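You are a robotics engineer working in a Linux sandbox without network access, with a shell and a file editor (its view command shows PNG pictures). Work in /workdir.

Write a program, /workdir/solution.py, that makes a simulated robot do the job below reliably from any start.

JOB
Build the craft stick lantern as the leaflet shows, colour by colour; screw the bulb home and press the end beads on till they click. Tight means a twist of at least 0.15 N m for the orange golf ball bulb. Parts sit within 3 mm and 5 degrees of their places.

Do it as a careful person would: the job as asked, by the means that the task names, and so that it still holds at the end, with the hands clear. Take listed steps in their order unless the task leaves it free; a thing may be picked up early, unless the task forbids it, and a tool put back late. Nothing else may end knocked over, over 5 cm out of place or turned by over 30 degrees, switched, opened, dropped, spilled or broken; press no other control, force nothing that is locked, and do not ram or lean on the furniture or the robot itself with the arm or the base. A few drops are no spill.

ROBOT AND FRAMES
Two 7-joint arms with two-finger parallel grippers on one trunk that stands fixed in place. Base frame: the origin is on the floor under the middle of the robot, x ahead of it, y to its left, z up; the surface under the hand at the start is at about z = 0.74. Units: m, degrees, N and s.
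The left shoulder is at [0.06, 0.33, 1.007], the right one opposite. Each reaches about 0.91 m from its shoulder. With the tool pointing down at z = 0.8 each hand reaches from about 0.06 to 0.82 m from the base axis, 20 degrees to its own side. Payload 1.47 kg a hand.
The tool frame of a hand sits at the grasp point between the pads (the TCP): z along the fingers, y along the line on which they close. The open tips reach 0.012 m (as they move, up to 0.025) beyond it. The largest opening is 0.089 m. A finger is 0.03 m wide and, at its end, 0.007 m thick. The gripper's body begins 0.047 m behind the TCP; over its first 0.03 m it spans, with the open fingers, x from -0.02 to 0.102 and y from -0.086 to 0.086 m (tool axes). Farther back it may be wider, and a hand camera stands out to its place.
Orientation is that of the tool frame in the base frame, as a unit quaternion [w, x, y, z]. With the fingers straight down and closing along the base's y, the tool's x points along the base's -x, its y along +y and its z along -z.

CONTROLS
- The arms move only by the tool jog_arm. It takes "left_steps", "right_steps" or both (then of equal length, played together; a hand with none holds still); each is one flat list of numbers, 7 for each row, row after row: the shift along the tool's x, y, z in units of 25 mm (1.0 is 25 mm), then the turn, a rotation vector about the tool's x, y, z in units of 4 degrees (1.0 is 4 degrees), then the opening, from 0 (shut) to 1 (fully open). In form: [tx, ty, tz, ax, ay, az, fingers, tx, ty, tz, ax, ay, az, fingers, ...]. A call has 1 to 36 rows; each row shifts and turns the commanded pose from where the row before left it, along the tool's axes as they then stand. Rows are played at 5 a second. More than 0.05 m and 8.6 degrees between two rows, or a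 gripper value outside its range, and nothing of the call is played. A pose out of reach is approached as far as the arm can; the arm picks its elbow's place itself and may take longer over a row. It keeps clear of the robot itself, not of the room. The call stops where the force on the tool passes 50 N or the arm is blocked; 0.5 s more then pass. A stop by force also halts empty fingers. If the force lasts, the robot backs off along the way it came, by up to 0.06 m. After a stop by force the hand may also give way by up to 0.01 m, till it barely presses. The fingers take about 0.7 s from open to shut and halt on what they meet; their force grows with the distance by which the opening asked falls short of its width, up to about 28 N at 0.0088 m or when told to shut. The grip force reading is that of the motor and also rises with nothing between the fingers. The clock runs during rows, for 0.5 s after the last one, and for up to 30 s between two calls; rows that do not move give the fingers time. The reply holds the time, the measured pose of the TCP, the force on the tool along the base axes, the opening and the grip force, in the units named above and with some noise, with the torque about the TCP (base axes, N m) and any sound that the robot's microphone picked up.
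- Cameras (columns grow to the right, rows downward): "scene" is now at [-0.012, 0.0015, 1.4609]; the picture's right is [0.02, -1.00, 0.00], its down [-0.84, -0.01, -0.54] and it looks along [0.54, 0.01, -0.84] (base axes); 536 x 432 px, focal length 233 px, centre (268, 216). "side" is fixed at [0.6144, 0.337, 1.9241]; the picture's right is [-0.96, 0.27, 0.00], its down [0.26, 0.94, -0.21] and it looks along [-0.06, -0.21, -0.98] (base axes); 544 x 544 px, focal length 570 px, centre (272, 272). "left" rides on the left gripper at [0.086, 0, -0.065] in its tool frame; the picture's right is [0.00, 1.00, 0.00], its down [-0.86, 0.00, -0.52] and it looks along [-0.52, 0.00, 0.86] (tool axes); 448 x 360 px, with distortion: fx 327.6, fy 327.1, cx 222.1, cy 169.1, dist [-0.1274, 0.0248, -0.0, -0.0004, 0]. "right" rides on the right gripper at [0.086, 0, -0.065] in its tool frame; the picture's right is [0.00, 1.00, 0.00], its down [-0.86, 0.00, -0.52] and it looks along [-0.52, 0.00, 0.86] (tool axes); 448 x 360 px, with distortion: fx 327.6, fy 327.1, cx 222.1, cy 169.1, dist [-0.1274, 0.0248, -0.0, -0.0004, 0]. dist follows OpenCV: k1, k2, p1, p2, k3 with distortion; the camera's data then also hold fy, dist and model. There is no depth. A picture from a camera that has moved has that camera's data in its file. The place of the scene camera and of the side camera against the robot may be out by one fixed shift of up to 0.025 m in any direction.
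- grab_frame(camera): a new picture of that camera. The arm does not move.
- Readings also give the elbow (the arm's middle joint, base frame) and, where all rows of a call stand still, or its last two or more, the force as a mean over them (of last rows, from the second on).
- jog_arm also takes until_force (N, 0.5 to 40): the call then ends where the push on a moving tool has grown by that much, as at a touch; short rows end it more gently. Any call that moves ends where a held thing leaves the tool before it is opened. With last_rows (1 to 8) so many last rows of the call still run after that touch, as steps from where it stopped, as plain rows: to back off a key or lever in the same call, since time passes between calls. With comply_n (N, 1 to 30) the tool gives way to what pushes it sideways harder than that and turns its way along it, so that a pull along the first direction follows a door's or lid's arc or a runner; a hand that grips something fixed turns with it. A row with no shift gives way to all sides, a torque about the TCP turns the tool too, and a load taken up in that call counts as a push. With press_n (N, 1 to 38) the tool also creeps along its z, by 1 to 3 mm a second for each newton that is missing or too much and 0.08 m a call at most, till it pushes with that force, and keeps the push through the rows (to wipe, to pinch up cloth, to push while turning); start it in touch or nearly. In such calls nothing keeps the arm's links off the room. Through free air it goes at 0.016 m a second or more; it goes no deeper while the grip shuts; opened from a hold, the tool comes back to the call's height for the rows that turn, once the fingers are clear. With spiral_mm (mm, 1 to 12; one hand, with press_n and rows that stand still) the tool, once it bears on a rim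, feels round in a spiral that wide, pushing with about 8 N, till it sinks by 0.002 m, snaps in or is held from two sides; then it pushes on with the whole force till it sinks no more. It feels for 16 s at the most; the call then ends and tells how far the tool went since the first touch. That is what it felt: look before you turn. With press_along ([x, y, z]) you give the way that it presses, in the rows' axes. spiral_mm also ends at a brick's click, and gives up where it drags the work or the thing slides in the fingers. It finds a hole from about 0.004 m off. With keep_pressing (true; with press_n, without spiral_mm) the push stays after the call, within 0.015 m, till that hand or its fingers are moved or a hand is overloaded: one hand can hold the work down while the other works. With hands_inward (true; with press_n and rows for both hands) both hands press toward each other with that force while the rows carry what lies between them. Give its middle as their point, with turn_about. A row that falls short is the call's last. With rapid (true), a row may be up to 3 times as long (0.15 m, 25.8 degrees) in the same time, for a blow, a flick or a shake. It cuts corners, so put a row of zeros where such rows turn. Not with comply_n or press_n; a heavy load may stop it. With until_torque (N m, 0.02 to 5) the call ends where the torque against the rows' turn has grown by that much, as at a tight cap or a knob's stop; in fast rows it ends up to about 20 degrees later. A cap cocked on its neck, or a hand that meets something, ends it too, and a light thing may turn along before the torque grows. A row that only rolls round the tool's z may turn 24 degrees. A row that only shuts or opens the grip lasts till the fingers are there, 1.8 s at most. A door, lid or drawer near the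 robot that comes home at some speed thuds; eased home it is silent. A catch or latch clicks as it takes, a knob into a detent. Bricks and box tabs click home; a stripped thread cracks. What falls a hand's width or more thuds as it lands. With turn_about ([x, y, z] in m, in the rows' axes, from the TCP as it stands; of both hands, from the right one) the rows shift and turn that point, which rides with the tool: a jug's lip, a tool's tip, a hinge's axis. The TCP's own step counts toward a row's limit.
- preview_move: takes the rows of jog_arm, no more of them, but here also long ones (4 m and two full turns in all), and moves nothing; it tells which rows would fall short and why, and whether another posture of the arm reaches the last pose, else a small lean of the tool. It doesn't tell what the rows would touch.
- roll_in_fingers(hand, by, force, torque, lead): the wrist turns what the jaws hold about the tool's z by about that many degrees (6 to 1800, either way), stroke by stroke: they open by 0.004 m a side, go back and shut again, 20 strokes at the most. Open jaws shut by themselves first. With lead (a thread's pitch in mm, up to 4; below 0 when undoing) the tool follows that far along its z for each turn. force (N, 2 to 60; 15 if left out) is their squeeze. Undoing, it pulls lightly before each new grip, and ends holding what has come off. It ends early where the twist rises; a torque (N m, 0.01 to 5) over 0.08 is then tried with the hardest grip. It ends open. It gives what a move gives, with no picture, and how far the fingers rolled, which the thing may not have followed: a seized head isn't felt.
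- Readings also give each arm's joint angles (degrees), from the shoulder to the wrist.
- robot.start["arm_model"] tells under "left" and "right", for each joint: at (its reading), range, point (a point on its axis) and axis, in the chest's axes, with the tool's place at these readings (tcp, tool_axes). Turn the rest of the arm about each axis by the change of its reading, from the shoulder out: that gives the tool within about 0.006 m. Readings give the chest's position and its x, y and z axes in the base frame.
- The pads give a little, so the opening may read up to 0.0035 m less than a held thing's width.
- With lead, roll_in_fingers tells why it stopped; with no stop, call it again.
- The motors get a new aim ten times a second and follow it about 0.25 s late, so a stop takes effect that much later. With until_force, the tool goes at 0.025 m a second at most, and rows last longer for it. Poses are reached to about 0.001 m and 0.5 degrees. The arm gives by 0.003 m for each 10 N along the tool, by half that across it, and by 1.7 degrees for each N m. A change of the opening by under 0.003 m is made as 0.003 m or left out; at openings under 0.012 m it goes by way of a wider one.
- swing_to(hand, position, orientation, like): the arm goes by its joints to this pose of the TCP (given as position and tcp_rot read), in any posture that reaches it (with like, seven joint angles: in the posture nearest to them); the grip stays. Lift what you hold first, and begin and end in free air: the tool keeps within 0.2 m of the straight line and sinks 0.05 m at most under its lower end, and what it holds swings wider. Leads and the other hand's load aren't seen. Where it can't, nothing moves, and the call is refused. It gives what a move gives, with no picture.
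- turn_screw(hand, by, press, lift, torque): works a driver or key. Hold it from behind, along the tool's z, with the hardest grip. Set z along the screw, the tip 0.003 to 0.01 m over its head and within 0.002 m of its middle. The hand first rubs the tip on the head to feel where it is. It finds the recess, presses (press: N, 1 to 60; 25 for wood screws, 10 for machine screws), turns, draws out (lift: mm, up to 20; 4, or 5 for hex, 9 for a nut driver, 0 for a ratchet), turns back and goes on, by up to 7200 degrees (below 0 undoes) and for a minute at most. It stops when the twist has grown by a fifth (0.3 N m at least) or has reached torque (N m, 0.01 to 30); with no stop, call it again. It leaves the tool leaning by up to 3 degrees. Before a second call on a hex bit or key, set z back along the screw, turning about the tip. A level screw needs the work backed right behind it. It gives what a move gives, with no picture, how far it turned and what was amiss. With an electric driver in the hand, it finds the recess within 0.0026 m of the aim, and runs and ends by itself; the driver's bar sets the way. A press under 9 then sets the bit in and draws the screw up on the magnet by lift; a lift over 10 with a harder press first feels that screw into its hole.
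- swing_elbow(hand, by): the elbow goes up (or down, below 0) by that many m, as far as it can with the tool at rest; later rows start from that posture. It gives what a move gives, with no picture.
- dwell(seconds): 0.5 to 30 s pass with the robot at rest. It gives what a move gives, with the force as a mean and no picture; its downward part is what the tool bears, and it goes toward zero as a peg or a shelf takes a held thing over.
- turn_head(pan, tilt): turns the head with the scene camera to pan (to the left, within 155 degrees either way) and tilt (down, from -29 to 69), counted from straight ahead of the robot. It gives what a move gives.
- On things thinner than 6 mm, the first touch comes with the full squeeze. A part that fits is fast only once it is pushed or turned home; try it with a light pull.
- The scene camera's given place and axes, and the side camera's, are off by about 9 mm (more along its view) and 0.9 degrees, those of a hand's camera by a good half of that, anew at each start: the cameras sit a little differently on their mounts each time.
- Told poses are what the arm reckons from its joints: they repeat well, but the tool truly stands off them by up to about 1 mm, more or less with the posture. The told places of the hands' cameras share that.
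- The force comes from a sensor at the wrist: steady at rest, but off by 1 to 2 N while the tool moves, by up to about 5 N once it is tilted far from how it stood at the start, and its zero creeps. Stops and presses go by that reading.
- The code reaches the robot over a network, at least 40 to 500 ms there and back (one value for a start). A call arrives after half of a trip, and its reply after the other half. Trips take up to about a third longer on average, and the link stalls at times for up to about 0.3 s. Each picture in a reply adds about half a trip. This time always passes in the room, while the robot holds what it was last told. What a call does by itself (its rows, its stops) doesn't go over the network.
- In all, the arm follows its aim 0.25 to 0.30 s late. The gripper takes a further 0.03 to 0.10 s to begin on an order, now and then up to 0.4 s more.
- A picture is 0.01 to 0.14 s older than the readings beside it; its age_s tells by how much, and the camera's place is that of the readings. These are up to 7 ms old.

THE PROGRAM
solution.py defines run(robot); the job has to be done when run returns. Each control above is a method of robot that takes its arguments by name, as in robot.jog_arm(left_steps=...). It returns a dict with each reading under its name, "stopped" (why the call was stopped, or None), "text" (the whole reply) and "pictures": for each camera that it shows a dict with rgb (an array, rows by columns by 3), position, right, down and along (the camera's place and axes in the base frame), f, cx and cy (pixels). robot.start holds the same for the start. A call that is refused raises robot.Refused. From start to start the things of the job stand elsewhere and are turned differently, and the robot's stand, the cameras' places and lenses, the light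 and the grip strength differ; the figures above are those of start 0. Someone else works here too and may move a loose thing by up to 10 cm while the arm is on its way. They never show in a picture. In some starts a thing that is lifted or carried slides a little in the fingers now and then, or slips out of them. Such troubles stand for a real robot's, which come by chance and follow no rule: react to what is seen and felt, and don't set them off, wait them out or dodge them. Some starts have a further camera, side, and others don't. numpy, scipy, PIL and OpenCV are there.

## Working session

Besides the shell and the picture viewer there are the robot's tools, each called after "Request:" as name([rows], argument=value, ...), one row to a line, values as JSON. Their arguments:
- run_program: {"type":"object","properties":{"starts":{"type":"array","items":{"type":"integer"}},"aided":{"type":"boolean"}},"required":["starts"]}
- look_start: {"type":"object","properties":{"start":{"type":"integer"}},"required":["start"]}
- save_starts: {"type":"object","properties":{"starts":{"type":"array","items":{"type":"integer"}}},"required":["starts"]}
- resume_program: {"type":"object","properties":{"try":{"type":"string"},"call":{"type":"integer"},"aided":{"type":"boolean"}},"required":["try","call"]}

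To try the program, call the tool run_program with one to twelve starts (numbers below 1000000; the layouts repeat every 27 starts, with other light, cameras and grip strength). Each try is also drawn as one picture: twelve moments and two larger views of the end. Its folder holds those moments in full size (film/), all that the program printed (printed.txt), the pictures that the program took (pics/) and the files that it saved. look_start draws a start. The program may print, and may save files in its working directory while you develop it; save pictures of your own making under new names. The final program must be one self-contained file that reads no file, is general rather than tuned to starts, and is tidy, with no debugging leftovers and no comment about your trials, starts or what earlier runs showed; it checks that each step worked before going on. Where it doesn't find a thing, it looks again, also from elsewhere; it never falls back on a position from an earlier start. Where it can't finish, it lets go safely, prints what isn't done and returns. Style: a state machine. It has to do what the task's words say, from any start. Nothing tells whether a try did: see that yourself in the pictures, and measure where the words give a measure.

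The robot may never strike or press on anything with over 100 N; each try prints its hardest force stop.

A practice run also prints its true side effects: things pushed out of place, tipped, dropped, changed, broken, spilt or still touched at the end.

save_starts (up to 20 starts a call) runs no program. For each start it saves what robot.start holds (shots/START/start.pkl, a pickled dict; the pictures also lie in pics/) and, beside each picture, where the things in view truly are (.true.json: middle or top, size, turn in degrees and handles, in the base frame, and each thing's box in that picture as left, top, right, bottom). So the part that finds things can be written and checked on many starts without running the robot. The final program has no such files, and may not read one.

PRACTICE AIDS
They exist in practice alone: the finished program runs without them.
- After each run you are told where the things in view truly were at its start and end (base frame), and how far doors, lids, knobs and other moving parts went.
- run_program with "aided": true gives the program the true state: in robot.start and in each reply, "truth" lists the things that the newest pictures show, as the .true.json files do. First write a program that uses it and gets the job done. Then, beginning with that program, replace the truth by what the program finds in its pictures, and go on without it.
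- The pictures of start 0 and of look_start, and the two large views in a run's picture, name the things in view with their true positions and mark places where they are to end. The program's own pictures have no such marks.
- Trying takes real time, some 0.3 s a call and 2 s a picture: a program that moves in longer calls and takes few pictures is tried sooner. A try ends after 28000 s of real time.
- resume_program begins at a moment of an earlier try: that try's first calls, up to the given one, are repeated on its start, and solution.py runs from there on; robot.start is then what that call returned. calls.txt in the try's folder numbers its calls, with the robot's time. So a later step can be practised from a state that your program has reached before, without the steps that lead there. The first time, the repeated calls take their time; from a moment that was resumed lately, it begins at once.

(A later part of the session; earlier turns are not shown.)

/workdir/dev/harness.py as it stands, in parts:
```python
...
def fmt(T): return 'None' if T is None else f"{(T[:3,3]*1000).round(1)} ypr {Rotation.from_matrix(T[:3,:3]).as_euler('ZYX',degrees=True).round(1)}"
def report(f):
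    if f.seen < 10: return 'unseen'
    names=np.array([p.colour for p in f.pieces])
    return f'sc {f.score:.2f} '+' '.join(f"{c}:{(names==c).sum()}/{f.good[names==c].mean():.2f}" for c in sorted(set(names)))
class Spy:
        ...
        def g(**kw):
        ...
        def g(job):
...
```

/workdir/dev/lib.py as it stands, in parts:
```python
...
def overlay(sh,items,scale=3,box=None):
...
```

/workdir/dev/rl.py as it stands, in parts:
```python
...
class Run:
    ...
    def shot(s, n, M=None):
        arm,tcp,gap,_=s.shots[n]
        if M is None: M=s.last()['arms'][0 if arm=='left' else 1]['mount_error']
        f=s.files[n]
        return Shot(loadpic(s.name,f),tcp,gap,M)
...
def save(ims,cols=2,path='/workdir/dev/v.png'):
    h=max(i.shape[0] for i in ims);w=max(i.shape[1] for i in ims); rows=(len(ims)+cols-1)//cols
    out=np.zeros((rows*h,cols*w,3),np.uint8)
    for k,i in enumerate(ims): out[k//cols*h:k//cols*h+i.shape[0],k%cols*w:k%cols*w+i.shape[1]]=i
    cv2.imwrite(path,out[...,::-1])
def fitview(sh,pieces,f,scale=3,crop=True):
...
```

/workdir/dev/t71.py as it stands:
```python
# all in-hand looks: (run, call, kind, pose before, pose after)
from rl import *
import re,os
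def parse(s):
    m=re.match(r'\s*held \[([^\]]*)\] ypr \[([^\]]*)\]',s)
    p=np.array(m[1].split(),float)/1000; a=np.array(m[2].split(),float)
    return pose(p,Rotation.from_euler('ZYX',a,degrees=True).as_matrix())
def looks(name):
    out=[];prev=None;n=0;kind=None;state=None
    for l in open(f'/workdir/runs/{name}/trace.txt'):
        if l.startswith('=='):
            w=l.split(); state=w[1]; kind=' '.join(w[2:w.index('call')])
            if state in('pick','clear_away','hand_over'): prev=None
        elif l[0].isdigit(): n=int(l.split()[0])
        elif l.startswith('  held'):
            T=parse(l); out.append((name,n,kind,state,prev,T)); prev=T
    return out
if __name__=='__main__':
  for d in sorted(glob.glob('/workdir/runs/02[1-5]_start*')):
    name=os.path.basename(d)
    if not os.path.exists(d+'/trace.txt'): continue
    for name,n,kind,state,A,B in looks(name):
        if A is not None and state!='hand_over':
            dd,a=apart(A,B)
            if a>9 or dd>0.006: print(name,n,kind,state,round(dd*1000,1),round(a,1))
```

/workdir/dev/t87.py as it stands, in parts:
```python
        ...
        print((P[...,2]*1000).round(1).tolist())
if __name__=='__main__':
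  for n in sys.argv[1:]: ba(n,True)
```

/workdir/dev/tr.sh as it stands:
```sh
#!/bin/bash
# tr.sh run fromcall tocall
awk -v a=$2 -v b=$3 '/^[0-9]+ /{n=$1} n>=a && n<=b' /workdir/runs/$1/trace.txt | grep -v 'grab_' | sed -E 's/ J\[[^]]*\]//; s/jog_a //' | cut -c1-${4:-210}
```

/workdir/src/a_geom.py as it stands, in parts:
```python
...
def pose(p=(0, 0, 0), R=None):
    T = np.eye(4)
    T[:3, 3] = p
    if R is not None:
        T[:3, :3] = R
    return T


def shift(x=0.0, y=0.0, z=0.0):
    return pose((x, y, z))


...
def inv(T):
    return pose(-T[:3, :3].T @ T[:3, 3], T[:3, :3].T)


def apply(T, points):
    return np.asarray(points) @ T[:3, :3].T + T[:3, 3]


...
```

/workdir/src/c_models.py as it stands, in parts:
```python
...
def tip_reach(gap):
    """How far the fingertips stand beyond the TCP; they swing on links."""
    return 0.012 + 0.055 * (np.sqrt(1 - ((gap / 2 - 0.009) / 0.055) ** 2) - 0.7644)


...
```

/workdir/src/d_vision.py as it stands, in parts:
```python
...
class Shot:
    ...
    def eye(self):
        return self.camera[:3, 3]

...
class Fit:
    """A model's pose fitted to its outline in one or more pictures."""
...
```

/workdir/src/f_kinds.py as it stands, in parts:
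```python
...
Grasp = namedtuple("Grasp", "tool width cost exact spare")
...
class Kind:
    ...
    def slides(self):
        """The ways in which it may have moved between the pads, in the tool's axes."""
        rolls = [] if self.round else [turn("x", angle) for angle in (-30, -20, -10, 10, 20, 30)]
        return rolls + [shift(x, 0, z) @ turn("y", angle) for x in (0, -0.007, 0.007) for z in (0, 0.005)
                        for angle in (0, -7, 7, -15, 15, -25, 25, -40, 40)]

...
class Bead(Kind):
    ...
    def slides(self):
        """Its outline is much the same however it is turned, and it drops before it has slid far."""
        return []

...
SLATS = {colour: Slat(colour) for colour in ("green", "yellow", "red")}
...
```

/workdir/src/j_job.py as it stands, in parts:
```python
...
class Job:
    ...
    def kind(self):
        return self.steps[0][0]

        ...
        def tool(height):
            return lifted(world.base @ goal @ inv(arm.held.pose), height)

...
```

View /workdir/dev/v.png

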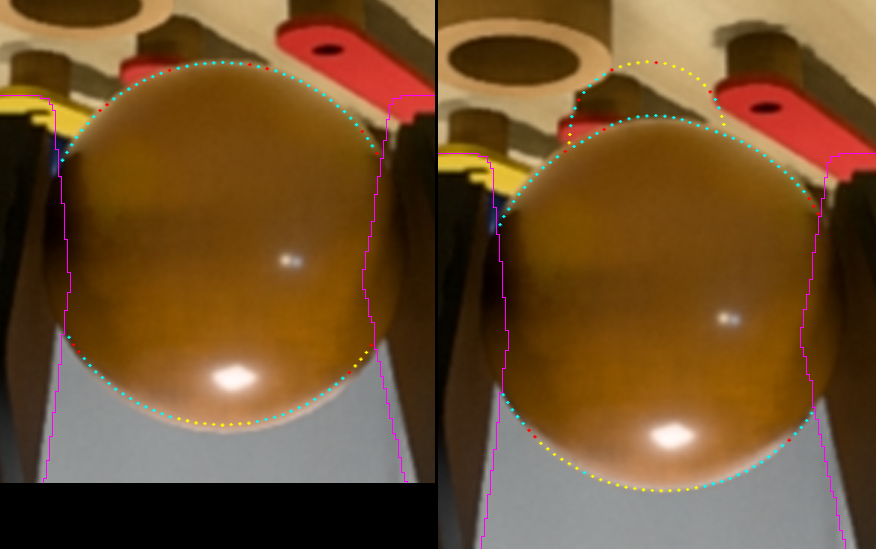

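```bash
cd /workdir && for s in 30 31 36 38 64; do echo "-- $s"; grep -n -B1 "^!!" runs/026_start$s/trace.txt | cut -c1-150; done; cat dev/t61.py
```

```text
-- 30
944-635 jog_a right=5 t=1078.9 r p[0.7287, -0.3952, 0.8246] z[ 0. -0. -1.] F[0.1, -0.3, -0.8] T[0.06, -0.02, 0.01] g 0.0 J[ -6  49   0  68   0  62 -36
945:!! pick the right hand did not get through: stopped in row 5 (right hand): the held thing left the tool; the commanded pose is now the measured on
-- 31
329-231 jog_a left_=8 until=4 t=432.1 l p[0.7272, 0.3609, 0.7884] z[ 0.  0. -1.] F[0.2, -0.7, 1.5] T[0.07, -0.01, 0.02] g 0.0299 J[ -4  51   1  72  -1
330:!! pick the fingers meet something beside the yellow slat
--
708-478 grab_ camer=left
709:!! pick the yellow slat does not show in the fingers
-- 36
333-239 grab_ camer=right
334:!! check the yellow slat is not in its place
--
691-467 grab_ camer=left
692:!! inspect the pictures of the yellow slat do not agree
-- 38
565-382 jog_a left_=36 t=778.5 l p[0.5974, 0.2312, 0.8076] z[ 0. -0. -1.] F[0.4, -0.5, 0.0] T[0.05, 0.08, -0.03] g 0.0 J[  7  26   3 110  -2  44  87] 
566:!! mount the left hand did not get through: stopped in row 7 (left hand): the held thing left the tool; the commanded pose is now the measured one
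-- 64
222-167 grab_ camer=left
223:!! pick the green slat is not where it was
--
313-226 grab_ camer=left
314:!! pick the yellow slat is not in the fingers
import re,glob,sys,numpy as np
for f in sorted(glob.glob('/workdir/runs/%s_start*/trace.txt'%sys.argv[1])):
    L=open(f).read().split('\n'); kind=None
    for i,l in enumerate(L):
        if l.startswith('== '): kind=' '.join(l.split()[1:4]).replace(' call','')
        if 'left the tool' in l or 'not in the fingers' in l:
            p=re.search(r' p(\[[^\]]*\])',l); print(f.split('/')[3][1:],l.split()[0],l.split()[1],kind,p and p.group(1),'thud' if 'thud' in l else '')
```

```bash
cd /workdir && dev/tr.sh 026_start36 205 246 170 | cut -c1-170; python dev/t61.py '02[1-6]' | tr '\n' ';'
```

```text
205 left_=8 until=4 t=424.6 l p[0.6701, 0.2568, 0.7772] z[-0. -0. -1.] F[0.3, 0.3, 0.2] T[-0.04, 0.04, 0.02] g 0.0301
206 left_=1 t=425.6 l p[0.6701, 0.2567, 0.7776] z[-0. -0. -1.] F[0.2, 0.5, 0.4] T[-0.07, 0.02, 0.02] g 0.0301
208 left_=1 t=427.2 l p[0.6701, 0.2568, 0.7775] z[-0. -0. -1.] F[0.2, 0.2, 0.1] T[-0.02, 0.02, 0.02] g 0.0179
209 left_=5 t=429.0 l p[0.6698, 0.2569, 0.828] z[-0. -0. -1.] F[0.3, 0.7, -0.1] T[-0.12, 0.05, 0.0] g 0.0179
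210 left_=1 t=430.0 l p[0.67, 0.2569, 0.8279] z[-0. -0. -1.] F[0.4, 0.3, -0.1] T[-0.06, 0.07, 0.0] g 0.0179
  held [15.7  0.3 30.5] ypr [ -0.4   2.5 179.9] world [685.6 257.5 797.4] ypr [ 3.4 -2.2 -0. ] rel [203.2  94.7  57. ] ypr [-23.   -2.2  -0.1]
== route yellow slat call 211 t 430.0 tries 0
  choice 0.8 [559.2  22.5 852.1] ypr [  26.     2.5 -179.9]
== mount yellow slat call 211 t 430.0 tries 0
212 left_=30 t=438.5 l p[0.5323, 0.0762, 0.9417] z[-0.04 -0.02 -1.  ] F[0.4, 0.0, -0.1] T[0.0, 0.07, 0.0] g 0.0179
213 left_=1 t=439.5 l p[0.5324, 0.0763, 0.9416] z[-0.04 -0.02 -1.  ] F[0.2, 0.0, 0.0] T[-0.01, 0.03, 0.0] g 0.0179
  held [23.4  0.2 30. ] ypr [ -0.3   2.5 179.9] world [552.4  85.8 910.7] ypr [26.2 -0.2  0.1] rel [  7.7   0.2 170.6] ypr [-0.2 -0.1  0. ]
  base [545.8  81.9 740.8] ypr [26.4 -0.   0. ] sc 0.52 brown:116/0.99 china:20/1.00 foot:14/0.71 green:127/0.90 orange:25/0.88 post:220/1.00 white:8/0.25
215 left_=4 t=442.2 l p[0.5529, 0.0186, 0.9323] z[-0.04 -0.02 -1.  ] F[0.7, 0.1, 0.3] T[-0.02, 0.1, 0.01] g 0.0179
216 left_=1 t=443.2 l p[0.5526, 0.019, 0.9319] z[-0.04 -0.02 -1.  ] F[0.3, 0.1, 0.0] T[-0.02, 0.04, 0.01] g 0.0179
  held [29.6  0.2 29.2] ypr [ -0.3   1.5 179.8] world [578.1  31.3 901.5] ypr [26.2  0.8  0. ] rel [  6.5 -59.6 160.7] ypr [-0.2  0.8  0. ]
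  base [545.8  81.8 740.9] ypr [26.4  0.   0. ] sc 0.48 brown:174/0.99 china:89/0.89 foot:15/0.67 green:211/0.89 hole:15/0.80 orange:123/0.85 post:315/0.99 white:54/0.52
218 left_=4 t=445.9 l p[0.5471, 0.0156, 0.9212] z[-0.03 -0.01 -1.  ] F[0.4, 0.2, 0.0] T[-0.03, 0.07, 0.01] g 0.0179
219 left_=10 until=7 t=448.7 l p[0.5469, 0.0161, 0.9019] z[-0.02 -0.01 -1.  ] F[0.4, 0.0, 1.0] T[-0.03, 0.01, -0.01] g 0.0179
220 left_=1 t=449.6 l p[0.547, 0.0161, 0.902] z[-0.02 -0.01 -1.  ] F[0.5, 0.6, 0.8] T[-0.04, 0.02, 0.04] g 0.0179
  held [30.2  0.2 28.4] ypr [ -0.1   3.9 179.7] world [573.5  28.8 872.7] ypr [26.1 -2.3 -0.3] rel [  1.3 -59.8 131.9] ypr [-0.2 -2.3 -0.3]
222 left_=11 until=7 t=453.0 l p[0.5467, 0.0159, 0.8474] z[-0.02 -0.01 -1.  ] F[0.7, 0.1, 0.4] T[-0.02, 0.08, 0.0] g 0.0179
223 left_=1 t=454.8 l p[0.5465, 0.0161, 0.8474] z[-0.02 -0.01 -1.  ] F[0.4, -0.1, -0.1] T[0.01, 0.05, 0.01] g 0.0256
224 left_=8 t=457.1 l p[0.5468, 0.0159, 0.9423] z[-0.02 -0.01 -1.  ] F[0.6, -0.1, -0.4] T[0.02, 0.07, 0.0] g 0.0256
== check yellow slat call 224 t 457.1 tries 0
225 left_=1 t=458.1 l p[0.5467, 0.0159, 0.942] z[-0.02 -0.01 -1.  ] F[0.5, -0.1, -0.3] T[0.02, 0.06, 0.0] g 0.0256
  base [545.9  81.6 740.8] ypr [26.2 -0.   0. ] sc 0.45 brown:120/0.99 china:66/0.92 foot:2/1.00 green:89/0.74 hole:9/0.56 orange:94/0.69 post:130/1.00 white:42/0.62
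  seat False
227 left_=1 t=461.0 l p[0.5467, 0.0159, 0.9421] z[-0.02 -0.01 -1.  ] F[0.5, 0.3, -0.4] T[-0.04, 0.07, 0.0] g 0.0701
228 swing  t=462.9 l p[0.538, -0.0596, 0.9193] z[ 0.45  0.36 -0.82] F[0.5, 0.6, -1.0] T[0.02, 0.03, -0.03] g 0.0701
229 left_=1 t=463.9 l p[0.5378, -0.0597, 0.9192] z[ 0.45  0.35 -0.82] F[0.7, 0.5, -1.2] T[0.05, 0.02, -0.03] g 0.0701
  base [545.5  81.6 740.8] ypr [26.3  0.   0. ] sc 0.47 brown:250/0.99 china:100/0.93 foot:21/0.48 green:204/0.93 hole:25/0.84 orange:135/0.74 post:322/0.92 rim:71/0.92 w
  seat False
231 swing  t=468.7 l p[0.5197, 0.0055, 0.9059] z[ 0.05  0.   -1.  ] F[0.8, 0.3, 0.0] T[-0.06, 0.12, 0.0] g 0.0701
232 swing  t=471.2 l p[0.5363, 0.0621, 0.9409] z[ 0.05 -0.45 -0.89] F[0.7, 0.2, 0.0] T[-0.05, 0.06, -0.03] g 0.0701
233 left_=1 t=472.2 l p[0.5364, 0.0619, 0.9408] z[ 0.05 -0.45 -0.89] F[0.9, 0.1, -0.2] T[-0.05, 0.09, -0.05] g 0.0701
  base [545.6  81.8 740.7] ypr [26.3 -0.   0. ] sc 0.44 brown:409/0.99 china:154/0.89 foot:30/0.57 green:411/0.82 hole:22/0.91 orange:215/0.74 post:455/0.88 rim:71/0.96 w
  seat False
235 swing  t=477.6 l p[0.5446, 0.1944, 1.1356] z[ 0.25 -0.31 -0.92] F[1.0, 0.2, -0.7] T[-0.06, 0.1, -0.04] g 0.0701
236 swing  t=479.7 l p[0.4391, 0.35, 1.3003] z[ 0.42  0.   -0.91] F[0.8, 0.4, -1.2] T[-0.04, 0.04, -0.03] g 0.0701
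237 swing  t=483.0 r p[0.6291, -0.0244, 0.9302] z[-0.06  0.28 -0.96] F[1.4, 0.4, -0.3] T[-0.03, 0.2, 0.07] g 0.0701
238 right=1 t=484.8 r p[0.6288, -0.023, 0.9293] z[-0.06  0.28 -0.96] F[1.3, 0.2, -0.2] T[-0.02, 0.19, 0.06] g 0.0701
!! check the yellow slat is not in its place
== recover yellow slat call 239 t 484.8 tries 1
240 right=1 t=486.1 r p[0.6289, -0.0231, 0.9294] z[-0.06  0.28 -0.96] F[1.3, 0.2, -0.2] T[-0.01, 0.19, 0.05] g 0.0701
== choose yellow slat call 240 t 486.1 tries 1
  pickplan [ 0.738 -0.186  0.759] 2.9 right True [-0.    0.02 -1.  ]
  pickplan [ 0.765 -0.458  0.745] 35.1 right False [ 0.47  0.17 -0.87]
  pickplan [0.778 0.382 0.761] 11.0 left False [ 0.17  0.01 -0.98]
  pickplan [0.559 0.372 0.758] 2.8 left True [ 0.01 -0.16 -0.99]
== inspect yellow slat call 240 t 486.1 tries 1
241 right=1 t=490.0 r p[0.6282, -0.0234, 0.9586] z[-0.06  0.28 -0.96] F[1.4, 0.4, -0.4] T[-0.03, 0.19, 0.06] g 0.0701
242 swing  t=492.9 r p[0.4744, 0.2565, 0.928] z[ 0.52  0.29 -0.8 ] F[0.8, 0.0, 0.2] T[-0.02, 0.12, 0.04] g 0.0701
243 right=5 t=495.5 r p[0.5191, 0.3209, 0.8978] z[ 0.52  0.29 -0.8 ] F[0.8, 0.1, 0.4] T[-0.04, 0.13, 0.02] g 0.0701
244 right=1 t=496.5 r p[0.5191, 0.3208, 0.8979] z[ 0.52  0.29 -0.8 ] F[0.7, 0.1, 0.4] T[-0.03, 0.13, 0.02] g 0.0701
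246 swing  t=500.9 r p[0.4992, 0.3296, 0.8911] z[ 0.43  0.37 -0.82] F[1.1, 0.1, 0.3] T[-0.04, 0.15, 0.05] g 0.0701
24_start42 608 swing mount bead [0.6729, -0.1896, 0.9312] thud;24_start42 !! mount mount bead None ;24_start44 227 jog_a pick yellow slat [0.7153, 0.4204, 0.8261] ;24_start44 !! pick pick yellow slat None ;24_start46 120 jog_a pick green slat [0.5293, 0.1943, 0.8215] ;24_start46 !! pick pick green slat None ;25_start54 73 jog_a pick bulb [0.6328, -0.3667, 0.8275] ;25_start54 !! pick pick bulb None ;25_start59 648 jog_a pick handle frame [0.8351, 0.0722, 0.8499] ;25_start59 !! pick pick handle frame None ;26_start30 635 jog_a pick bead [0.7287, -0.3952, 0.8246] ;26_start30 !! pick pick bead None ;26_start38 382 jog_a mount green slat [0.5974, 0.2312, 0.8076] ;26_start38 !! mount mount green slat None ;26_start64 225 jog_a pick yellow slat [0.5142, 0.3588, 0.8272] ;26_start64 !! pick pick yellow slat None ;
```

```bash
cd /workdir/dev && cat > pv.py <<'E'
from rl import *
ims=[]
for spec in sys.argv[1:]:
    name,calls=spec.split(':'); r=Run(name)
    if '-' in calls: a,b=map(int,calls.split('-')); ns=[n for n in sorted(r.shots) if a<=n<=b]
    else: ns=[[x for x in sorted(r.shots) if x<=int(c)][-1] for c in calls.split(',')]
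    for n in ns:
        im=r.shot(n).rgb.astype(np.uint8).copy(); cv2.putText(im,name[-2:]+' '+str(n),(4,18),0,0.6,(255,255,0),2); ims.append(im)
save(ims,4)
E
python pv.py 026_start36:211-243 026_start31:471-484
```

```text
(no output)
```

View /workdir/dev/v.png

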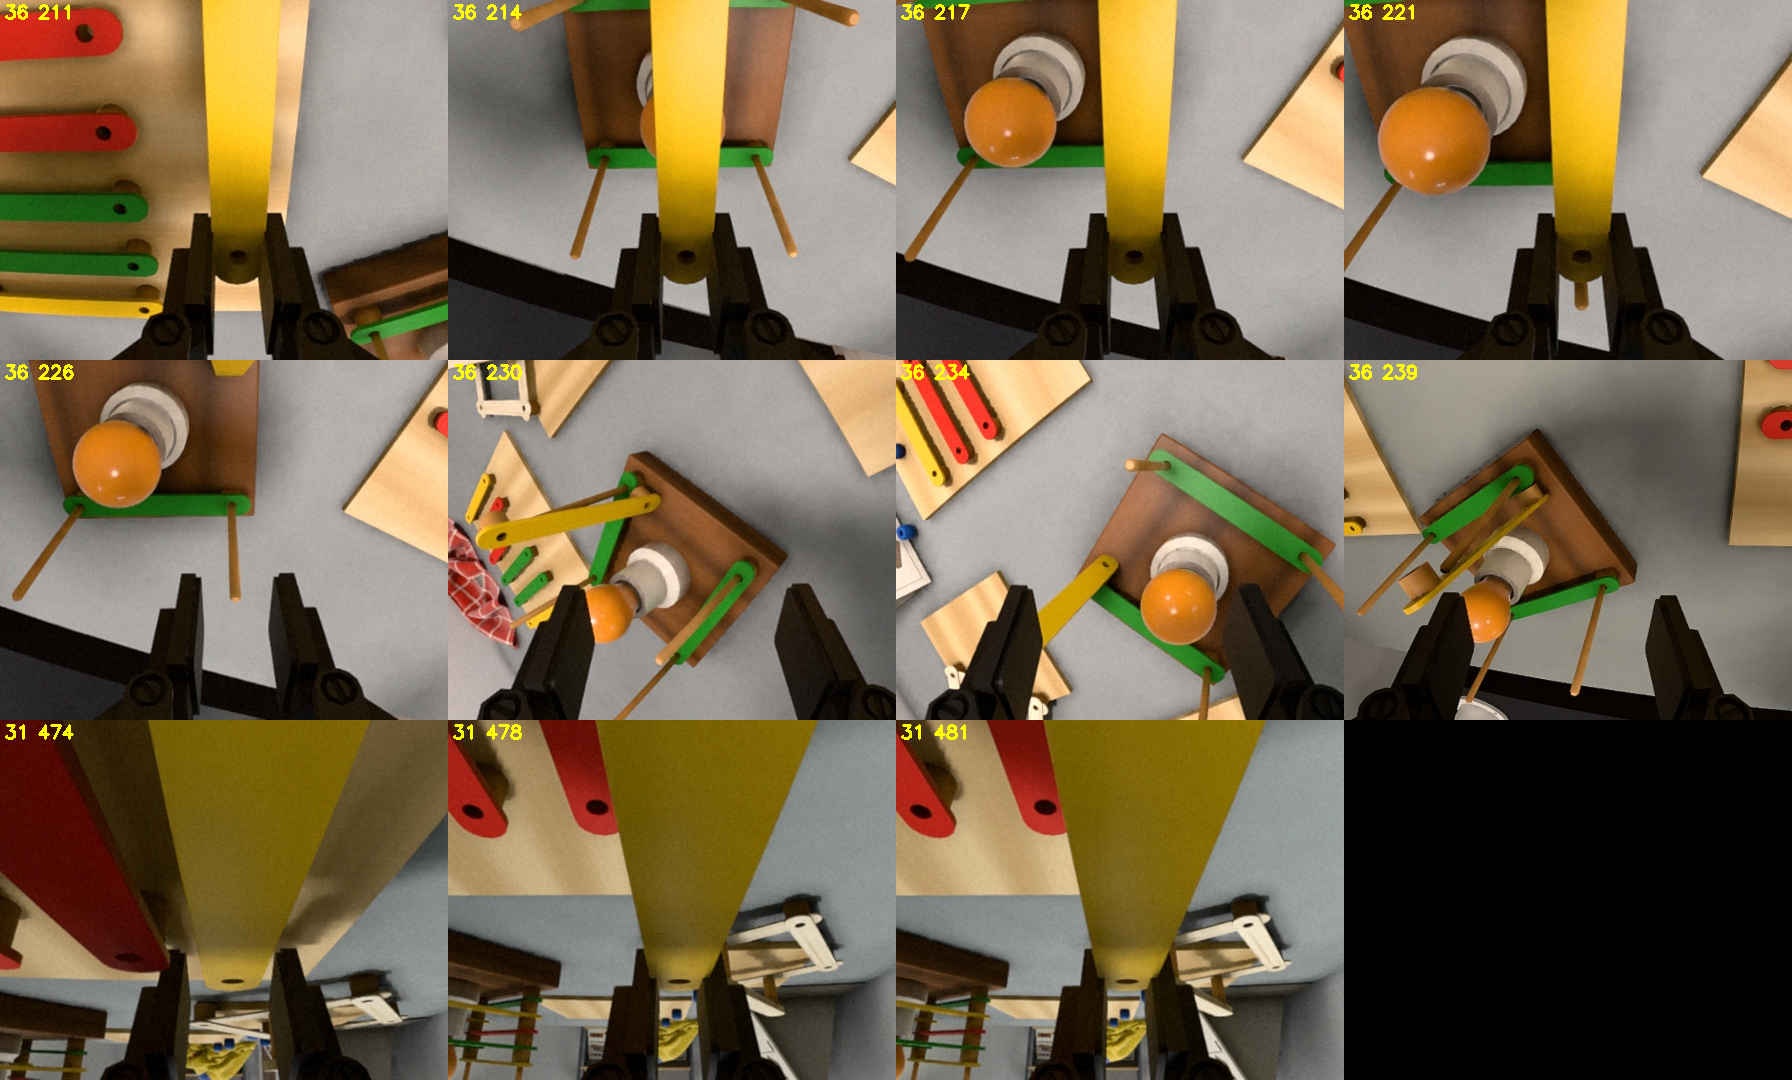

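```bash
cd /workdir/dev && cat > t90.py <<'E'
from rl import *
def cands(sh,kind,held,width):
    pads=pose(apply(held,kind.anchor)) if kind.round else shift(z=tip_reach(width)-0.008)
    return [(slide,Fit([sh],kind.model,sh.tool@pads@slide@inv(pads)@held,kind.slack_in_hand)) for slide in [np.eye(4)]+kind.slides()]
def atclose(r,n):
    """pose in hand from the inspect pose"""
    nxt=[s for s in r.snaps if s[0]>=n][0][2]; 
    a=[a for a in nxt['arms'] if a['held']][0]; g=Grasp(*a['grasp']); return r.K[a['held'][0]],inv(g.tool),g.width
if __name__=='__main__':
  ims=[]
  for name,n in (('026_start36',211),('026_start36',214),('026_start31',478)):
    r=Run(name); sh=r.shot(n); kind,held,w=atclose(r,n); print(name,n,fmt(held))
    c=cands(sh,kind,held,w); ev=lambda sf:(sf[1].score-0.1)*sf[1].seen
    for s,f in [c[0]]+sorted(c,key=ev)[::-1][:3]: print('  ',round(ev((s,f)),1),round(f.support,2),f.seen,report(f),fmt(inv(sh.tool)@f.pose))
    ims+=[fitview(sh,kind.model,c[0][1],2,False),fitview(sh,kind.model,max(c,key=ev)[1],2,False)]
  save([i[250:,200:700] for i in ims],3)
E
python t90.py
```

```text
026_start36 211 [ 6. -0. 28.] ypr [   0.    0. -180.]
   28.5 0.43 191 hole:44/0.00/+0.00 yellow:147/0.56/-0.00 [ 8.5  0.2 29. ] ypr [  -0.25    0.63 -179.91]
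   40.8 0.57 178 hole:47/0.00/+0.00 yellow:131/0.78/-0.04 [15.4  0.2 29.3] ypr [  -0.27    1.39 -179.8 ]
   40.2 0.58 177 hole:47/0.00/+0.00 yellow:130/0.78/-0.02 [15.3  0.2 29. ] ypr [  -0.27    0.85 -179.9 ]
   40.0 0.57 176 hole:46/0.00/+0.00 yellow:130/0.78/+0.06 [15.7  0.3 30.4] ypr [ -0.35   2.5  179.87]Traceback (most recent call last):
  File "/workdir/dev/t90.py", line 12, in <module>
    r=Run(name); sh=r.shot(n); kind,held,w=atclose(r,n); print(name,n,fmt(held))
                                           ~~~~~~~^^^^^
  File "/workdir/dev/t90.py", line 8, in atclose
    a=[a for a in nxt['arms'] if a['held']][0]; g=Grasp(*a['grasp']); return r.K[a['held'][0]],inv(g.tool),g.width
      ~~~~~~~~~~~~~~~~~~~~~~~~~~~~~~~~~~~~~^^^
IndexError: list index out of range
```

View /workdir/dev/v.png

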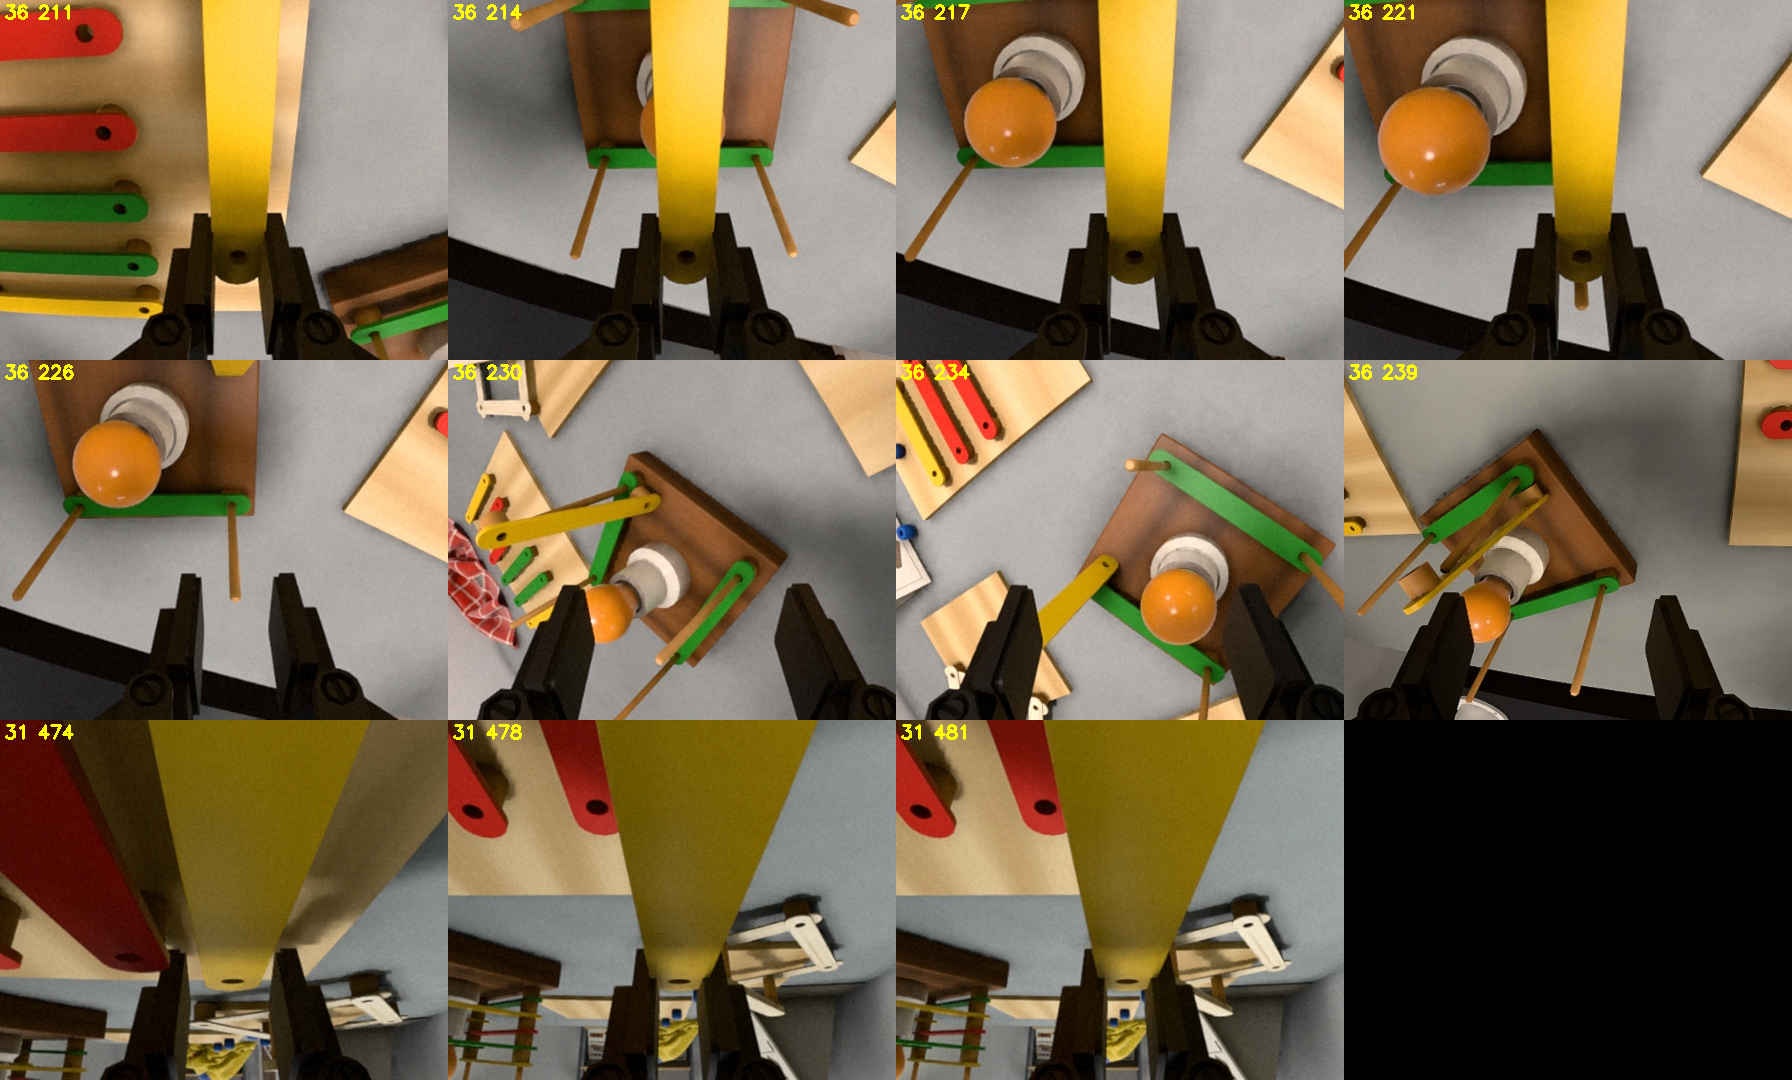

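```bash
cd /workdir/dev && cat > t91.py <<'E'
from t90 import *
from t71 import looks
ims=[]
r=Run('026_start36'); L={n:B for _,n,k,s,A,B in looks('026_start36')}
kind=SLATS['yellow']
for n in (204,207): ims.append(r.shot(n).rgb.astype(np.uint8))
for n in (211,221):
    sh=r.shot(n); ims.append(overlay(sh,[(kind.model,sh.tool@L[n])],1))
r=Run('026_start31')
ims.append(r.shot(470).rgb.astype(np.uint8)) if 470 in r.shots else print(sorted(r.shots)[100:125])
kind,held,w=atclose(r,478); sh=r.shot(478); print(fmt(held))
c=cands(sh,kind,held,w); ev=lambda sf:(sf[1].score-0.1)*sf[1].seen
for s,f in [c[0]]+sorted(c,key=ev)[::-1][:3]: print('  ',round(ev((s,f)),1),round(f.support,2),f.seen,report(f),fmt(inv(sh.tool)@f.pose))
ims+=[fitview(sh,kind.model,c[0][1],1,False),fitview(sh,kind.model,max(c,key=ev)[1],1,False)]
save(ims,4)
E
python t91.py; cd ..; dev/tr.sh 026_start36 200 209 150; dev/tr.sh 026_start31 466 478 150
```

```text
200 swing  t=418.2 l p[0.6701, 0.2567, 0.8272] z[-0.01  0.   -1.  ] F[0.4, -0.4, -0.3] T[0.07, 0.06, 0.01] g 0.0888
201 left_=1 t=419.8 l p[0.67, 0.2567, 0.827] z[-0. -0. -1.] F[0.4, 0.2, -0.3] T[-0.03, 0.05, 0.0] g 0.0301
202 left_=1 t=420.8 l p[0.6701, 0.2567, 0.827] z[-0. -0. -1.] F[0.5, 0.1, -0.3] T[-0.01, 0.06, 0.01] g 0.0301
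204 left_=1 t=422.2 l p[0.6694, 0.2565, 0.816] z[-0. -0. -1.] F[0.3, 0.0, -0.2] T[0.0, 0.05, 0.01] g 0.0301
205 left_=8 until=4 t=424.6 l p[0.6701, 0.2568, 0.7772] z[-0. -0. -1.] F[0.3, 0.3, 0.2] T[-0.04, 0.04, 0.02] g 0.0301
206 left_=1 t=425.6 l p[0.6701, 0.2567, 0.7776] z[-0. -0. -1.] F[0.2, 0.5, 0.4] T[-0.07, 0.02, 0.02] g 0.0301
208 left_=1 t=427.2 l p[0.6701, 0.2568, 0.7775] z[-0. -0. -1.] F[0.2, 0.2, 0.1] T[-0.02, 0.02, 0.02] g 0.0179
209 left_=5 t=429.0 l p[0.6698, 0.2569, 0.828] z[-0. -0. -1.] F[0.3, 0.7, -0.1] T[-0.12, 0.05, 0.0] g 0.0179
466 swing  t=795.9 r p[0.4411, -0.3491, 1.2995] z[ 0.42 -0.   -0.91] F[0.2, -0.5, -0.2] T[0.06, -0.01, 0.05] g 0.0697
467 swing  t=798.6 l p[0.7109, 0.2672, 0.8308] z[-0.   -0.5  -0.87] F[1.0, -0.1, -0.6] T[-0.04, 0.15, -0.05] g 0.0697
468 left_=1 t=799.9 l p[0.711, 0.2671, 0.8304] z[-0.   -0.5  -0.87] F[0.9, -0.2, -0.4] T[-0.02, 0.15, -0.05] g 0.0296
469 left_=1 t=800.8 l p[0.711, 0.2671, 0.8305] z[-0.   -0.5  -0.87] F[1.0, -0.1, -0.7] T[-0.04, 0.15, -0.05] g 0.0296
471 left_=1 t=802.1 l p[0.7107, 0.2672, 0.8183] z[-0.   -0.5  -0.87] F[1.3, 0.1, -0.6] T[-0.07, 0.19, -0.08] g 0.0296
472 left_=8 until=4 t=804.4 l p[0.7108, 0.2676, 0.78] z[-0.   -0.5  -0.87] F[0.9, -0.1, -0.5] T[-0.04, 0.15, -0.04] g 0.0296
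473 left_=1 t=805.3 l p[0.7107, 0.2676, 0.7801] z[-0.   -0.5  -0.87] F[1.3, -0.1, -0.6] T[-0.04, 0.2, -0.07] g 0.0296
475 left_=1 t=806.7 l p[0.7107, 0.2676, 0.7801] z[-0.   -0.5  -0.87] F[1.2, 0.0, -0.4] T[-0.04, 0.19, -0.07] g 0.0148
476 left_=5 t=808.5 l p[0.7106, 0.2679, 0.8304] z[-0.   -0.5  -0.87] F[1.2, -0.1, -0.7] T[-0.04, 0.18, -0.07] g 0.0148
477 left_=1 t=809.4 l p[0.7108, 0.2676, 0.8306] z[-0.   -0.5  -0.87] F[1.1, 0.0, -0.5] T[-0.05, 0.17, -0.06] g 0.0148
!! pick the yellow slat does not show in the fingers
== recover yellow slat call 478 t 809.4 tries 1Traceback (most recent call last):
  File "/workdir/dev/t91.py", line 6, in <module>
    for n in (204,207): ims.append(r.shot(n).rgb.astype(np.uint8))
                                   ~~~~~~^^^
  File "/workdir/dev/rl.py", line 15, in shot
    arm,tcp,gap,_=s.shots[n]
                  ~~~~~~~^^^
KeyError: 204
```

View /workdir/dev/v.png

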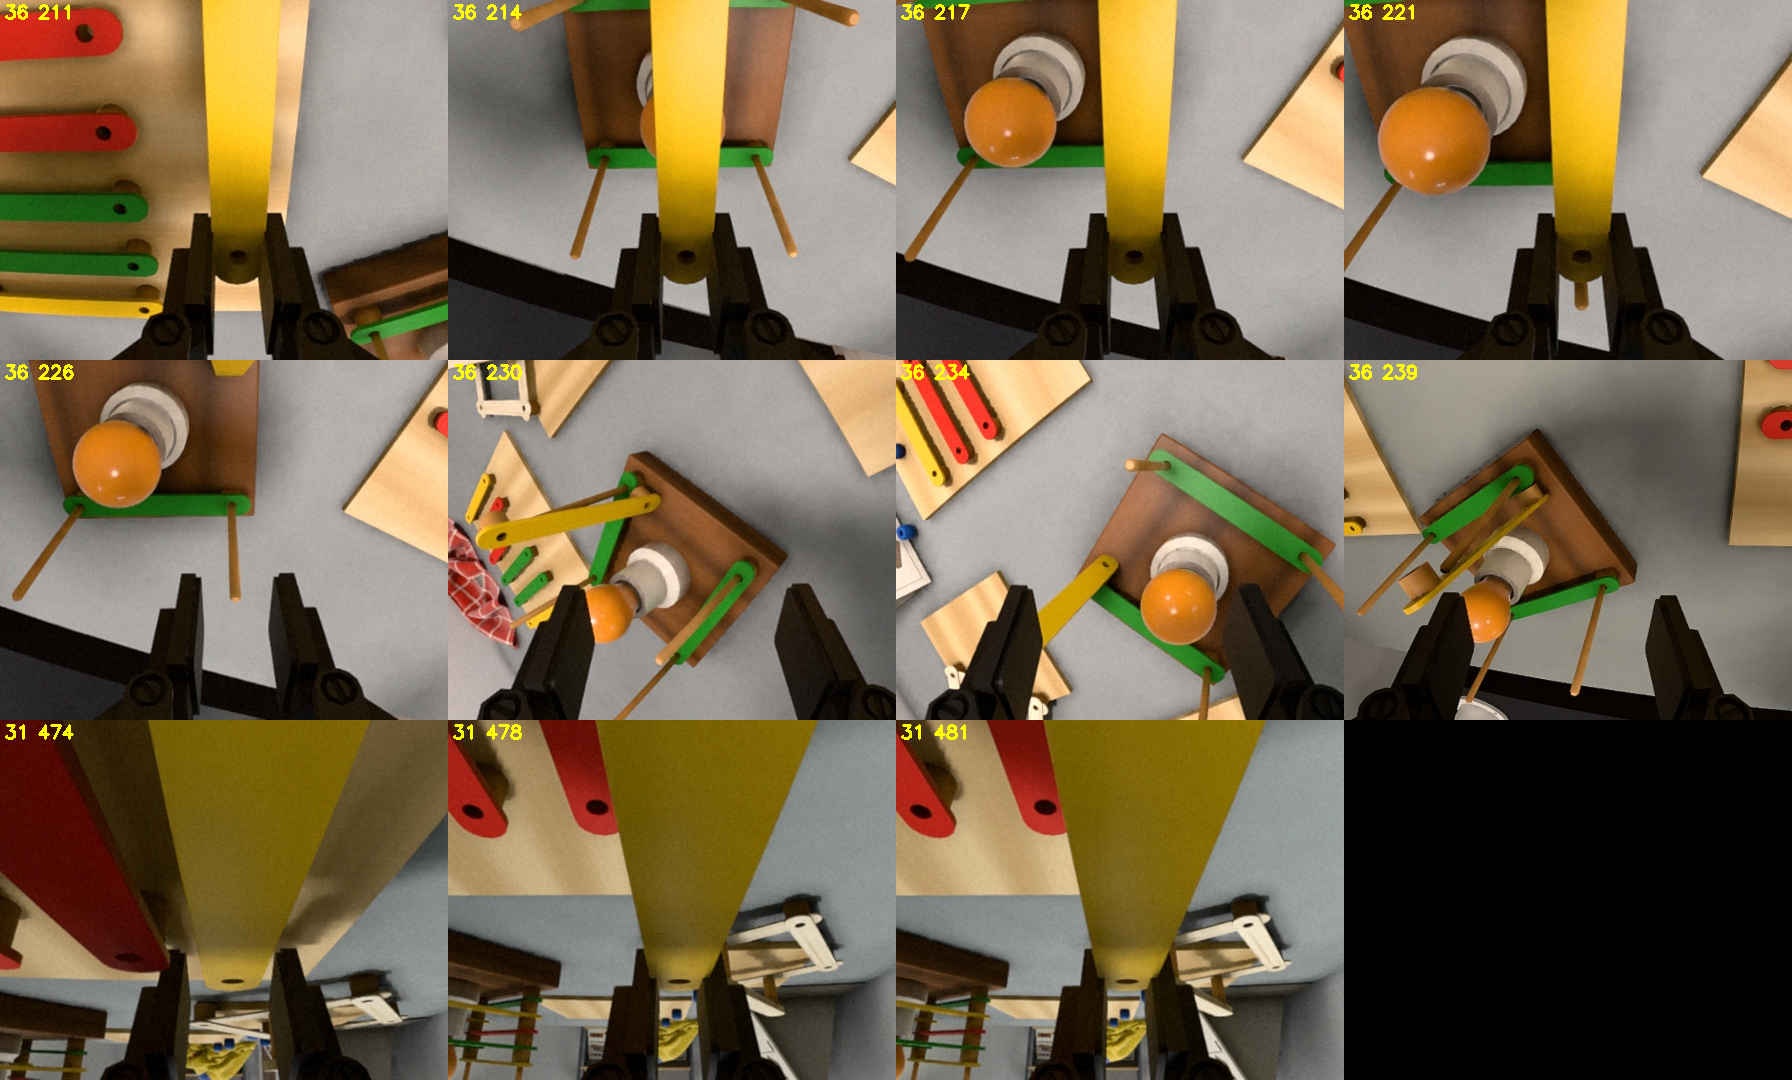

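```bash
cd /workdir/dev && sed -i 's/for n in (204,207)/for n in (196,199,203,207)/; s/for n in (211,221)/for n in (221,)/' t91.py && sed -i 's/^for n in (196,199,203,207): /for n in [x for x in sorted(r.shots) if x<=207][-4:]: /' t91.py && python t91.py && echo OK; grep -n "pickplan\|  part" ../runs/026_start36/trace.txt | sed -n 8,22p | cut -c1-150
```

```text
[69.8 -0.  -3.2] ypr [   0.   30. -180.]
   1.3 0.41 29 foot:29/0.41/+0.05 [69.6  0.  -3.4] ypr [ -0.01  29.12 179.99]
   3.9 0.9 20 foot:20/0.90/+0.02 [ 55.2  -0.  -20.7] ypr [   0.02   44.64 -179.96]
   3.8 0.9 21 foot:21/0.90/+0.13 [ 54.7  -0.1 -31.4] ypr [   0.1    53.78 -179.89]
   3.3 0.76 21 foot:21/0.76/+0.14 [ 47.7  -0.1 -26.2] ypr [   0.11   54.28 -179.87]
OK
147:  pickplan [0.648 0.375 0.762] 2.0 left True [-0.  0. -1.]
157:  part [ 463.7 -151.1  740.6] ypr [104.8  -0.    0. ] axis [ 0. -0.  1.]
159:  pickplan [ 0.464 -0.151  0.755] 1.1 right True [-0.  0. -1.]
204:  pickplan [ 0.605 -0.188  0.762] 1.8 right True [-0.   -0.17 -0.99]
205:  pickplan [0.605 0.373 0.761] 2.2 left True [-0.    0.01 -1.  ]
206:  pickplan [0.648 0.375 0.762] 2.1 left True [-0.  0. -1.]
215:  part [ 605.6 -188.7  748.6] ypr [90.1  0.1 -0. ] axis [-0.  0.  1.]
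217:  pickplan [ 0.606 -0.189  0.763] 1.5 right True [-0.    0.17 -0.98]
260:  pickplan [ 0.738 -0.186  0.759] 2.9 right True [-0.    0.02 -1.  ]
261:  pickplan [ 0.765 -0.458  0.745] 35.1 right False [ 0.47  0.17 -0.87]
262:  pickplan [0.778 0.382 0.761] 11.0 left False [ 0.17  0.01 -0.98]
263:  pickplan [0.676 0.256 0.762] 1.3 left True [ 0.02  0.   -1.  ]
264:  pickplan [0.561 0.371 0.76 ] 2.3 left True [-0.    0.02 -1.  ]
274:  part [675.8 256.9 749.2] ypr [3.1 0.2 0. ] axis [ 0. -0.  1.]
276:  pickplan [0.676 0.257 0.763] 1.3 left True [-0.  0. -1.]
```

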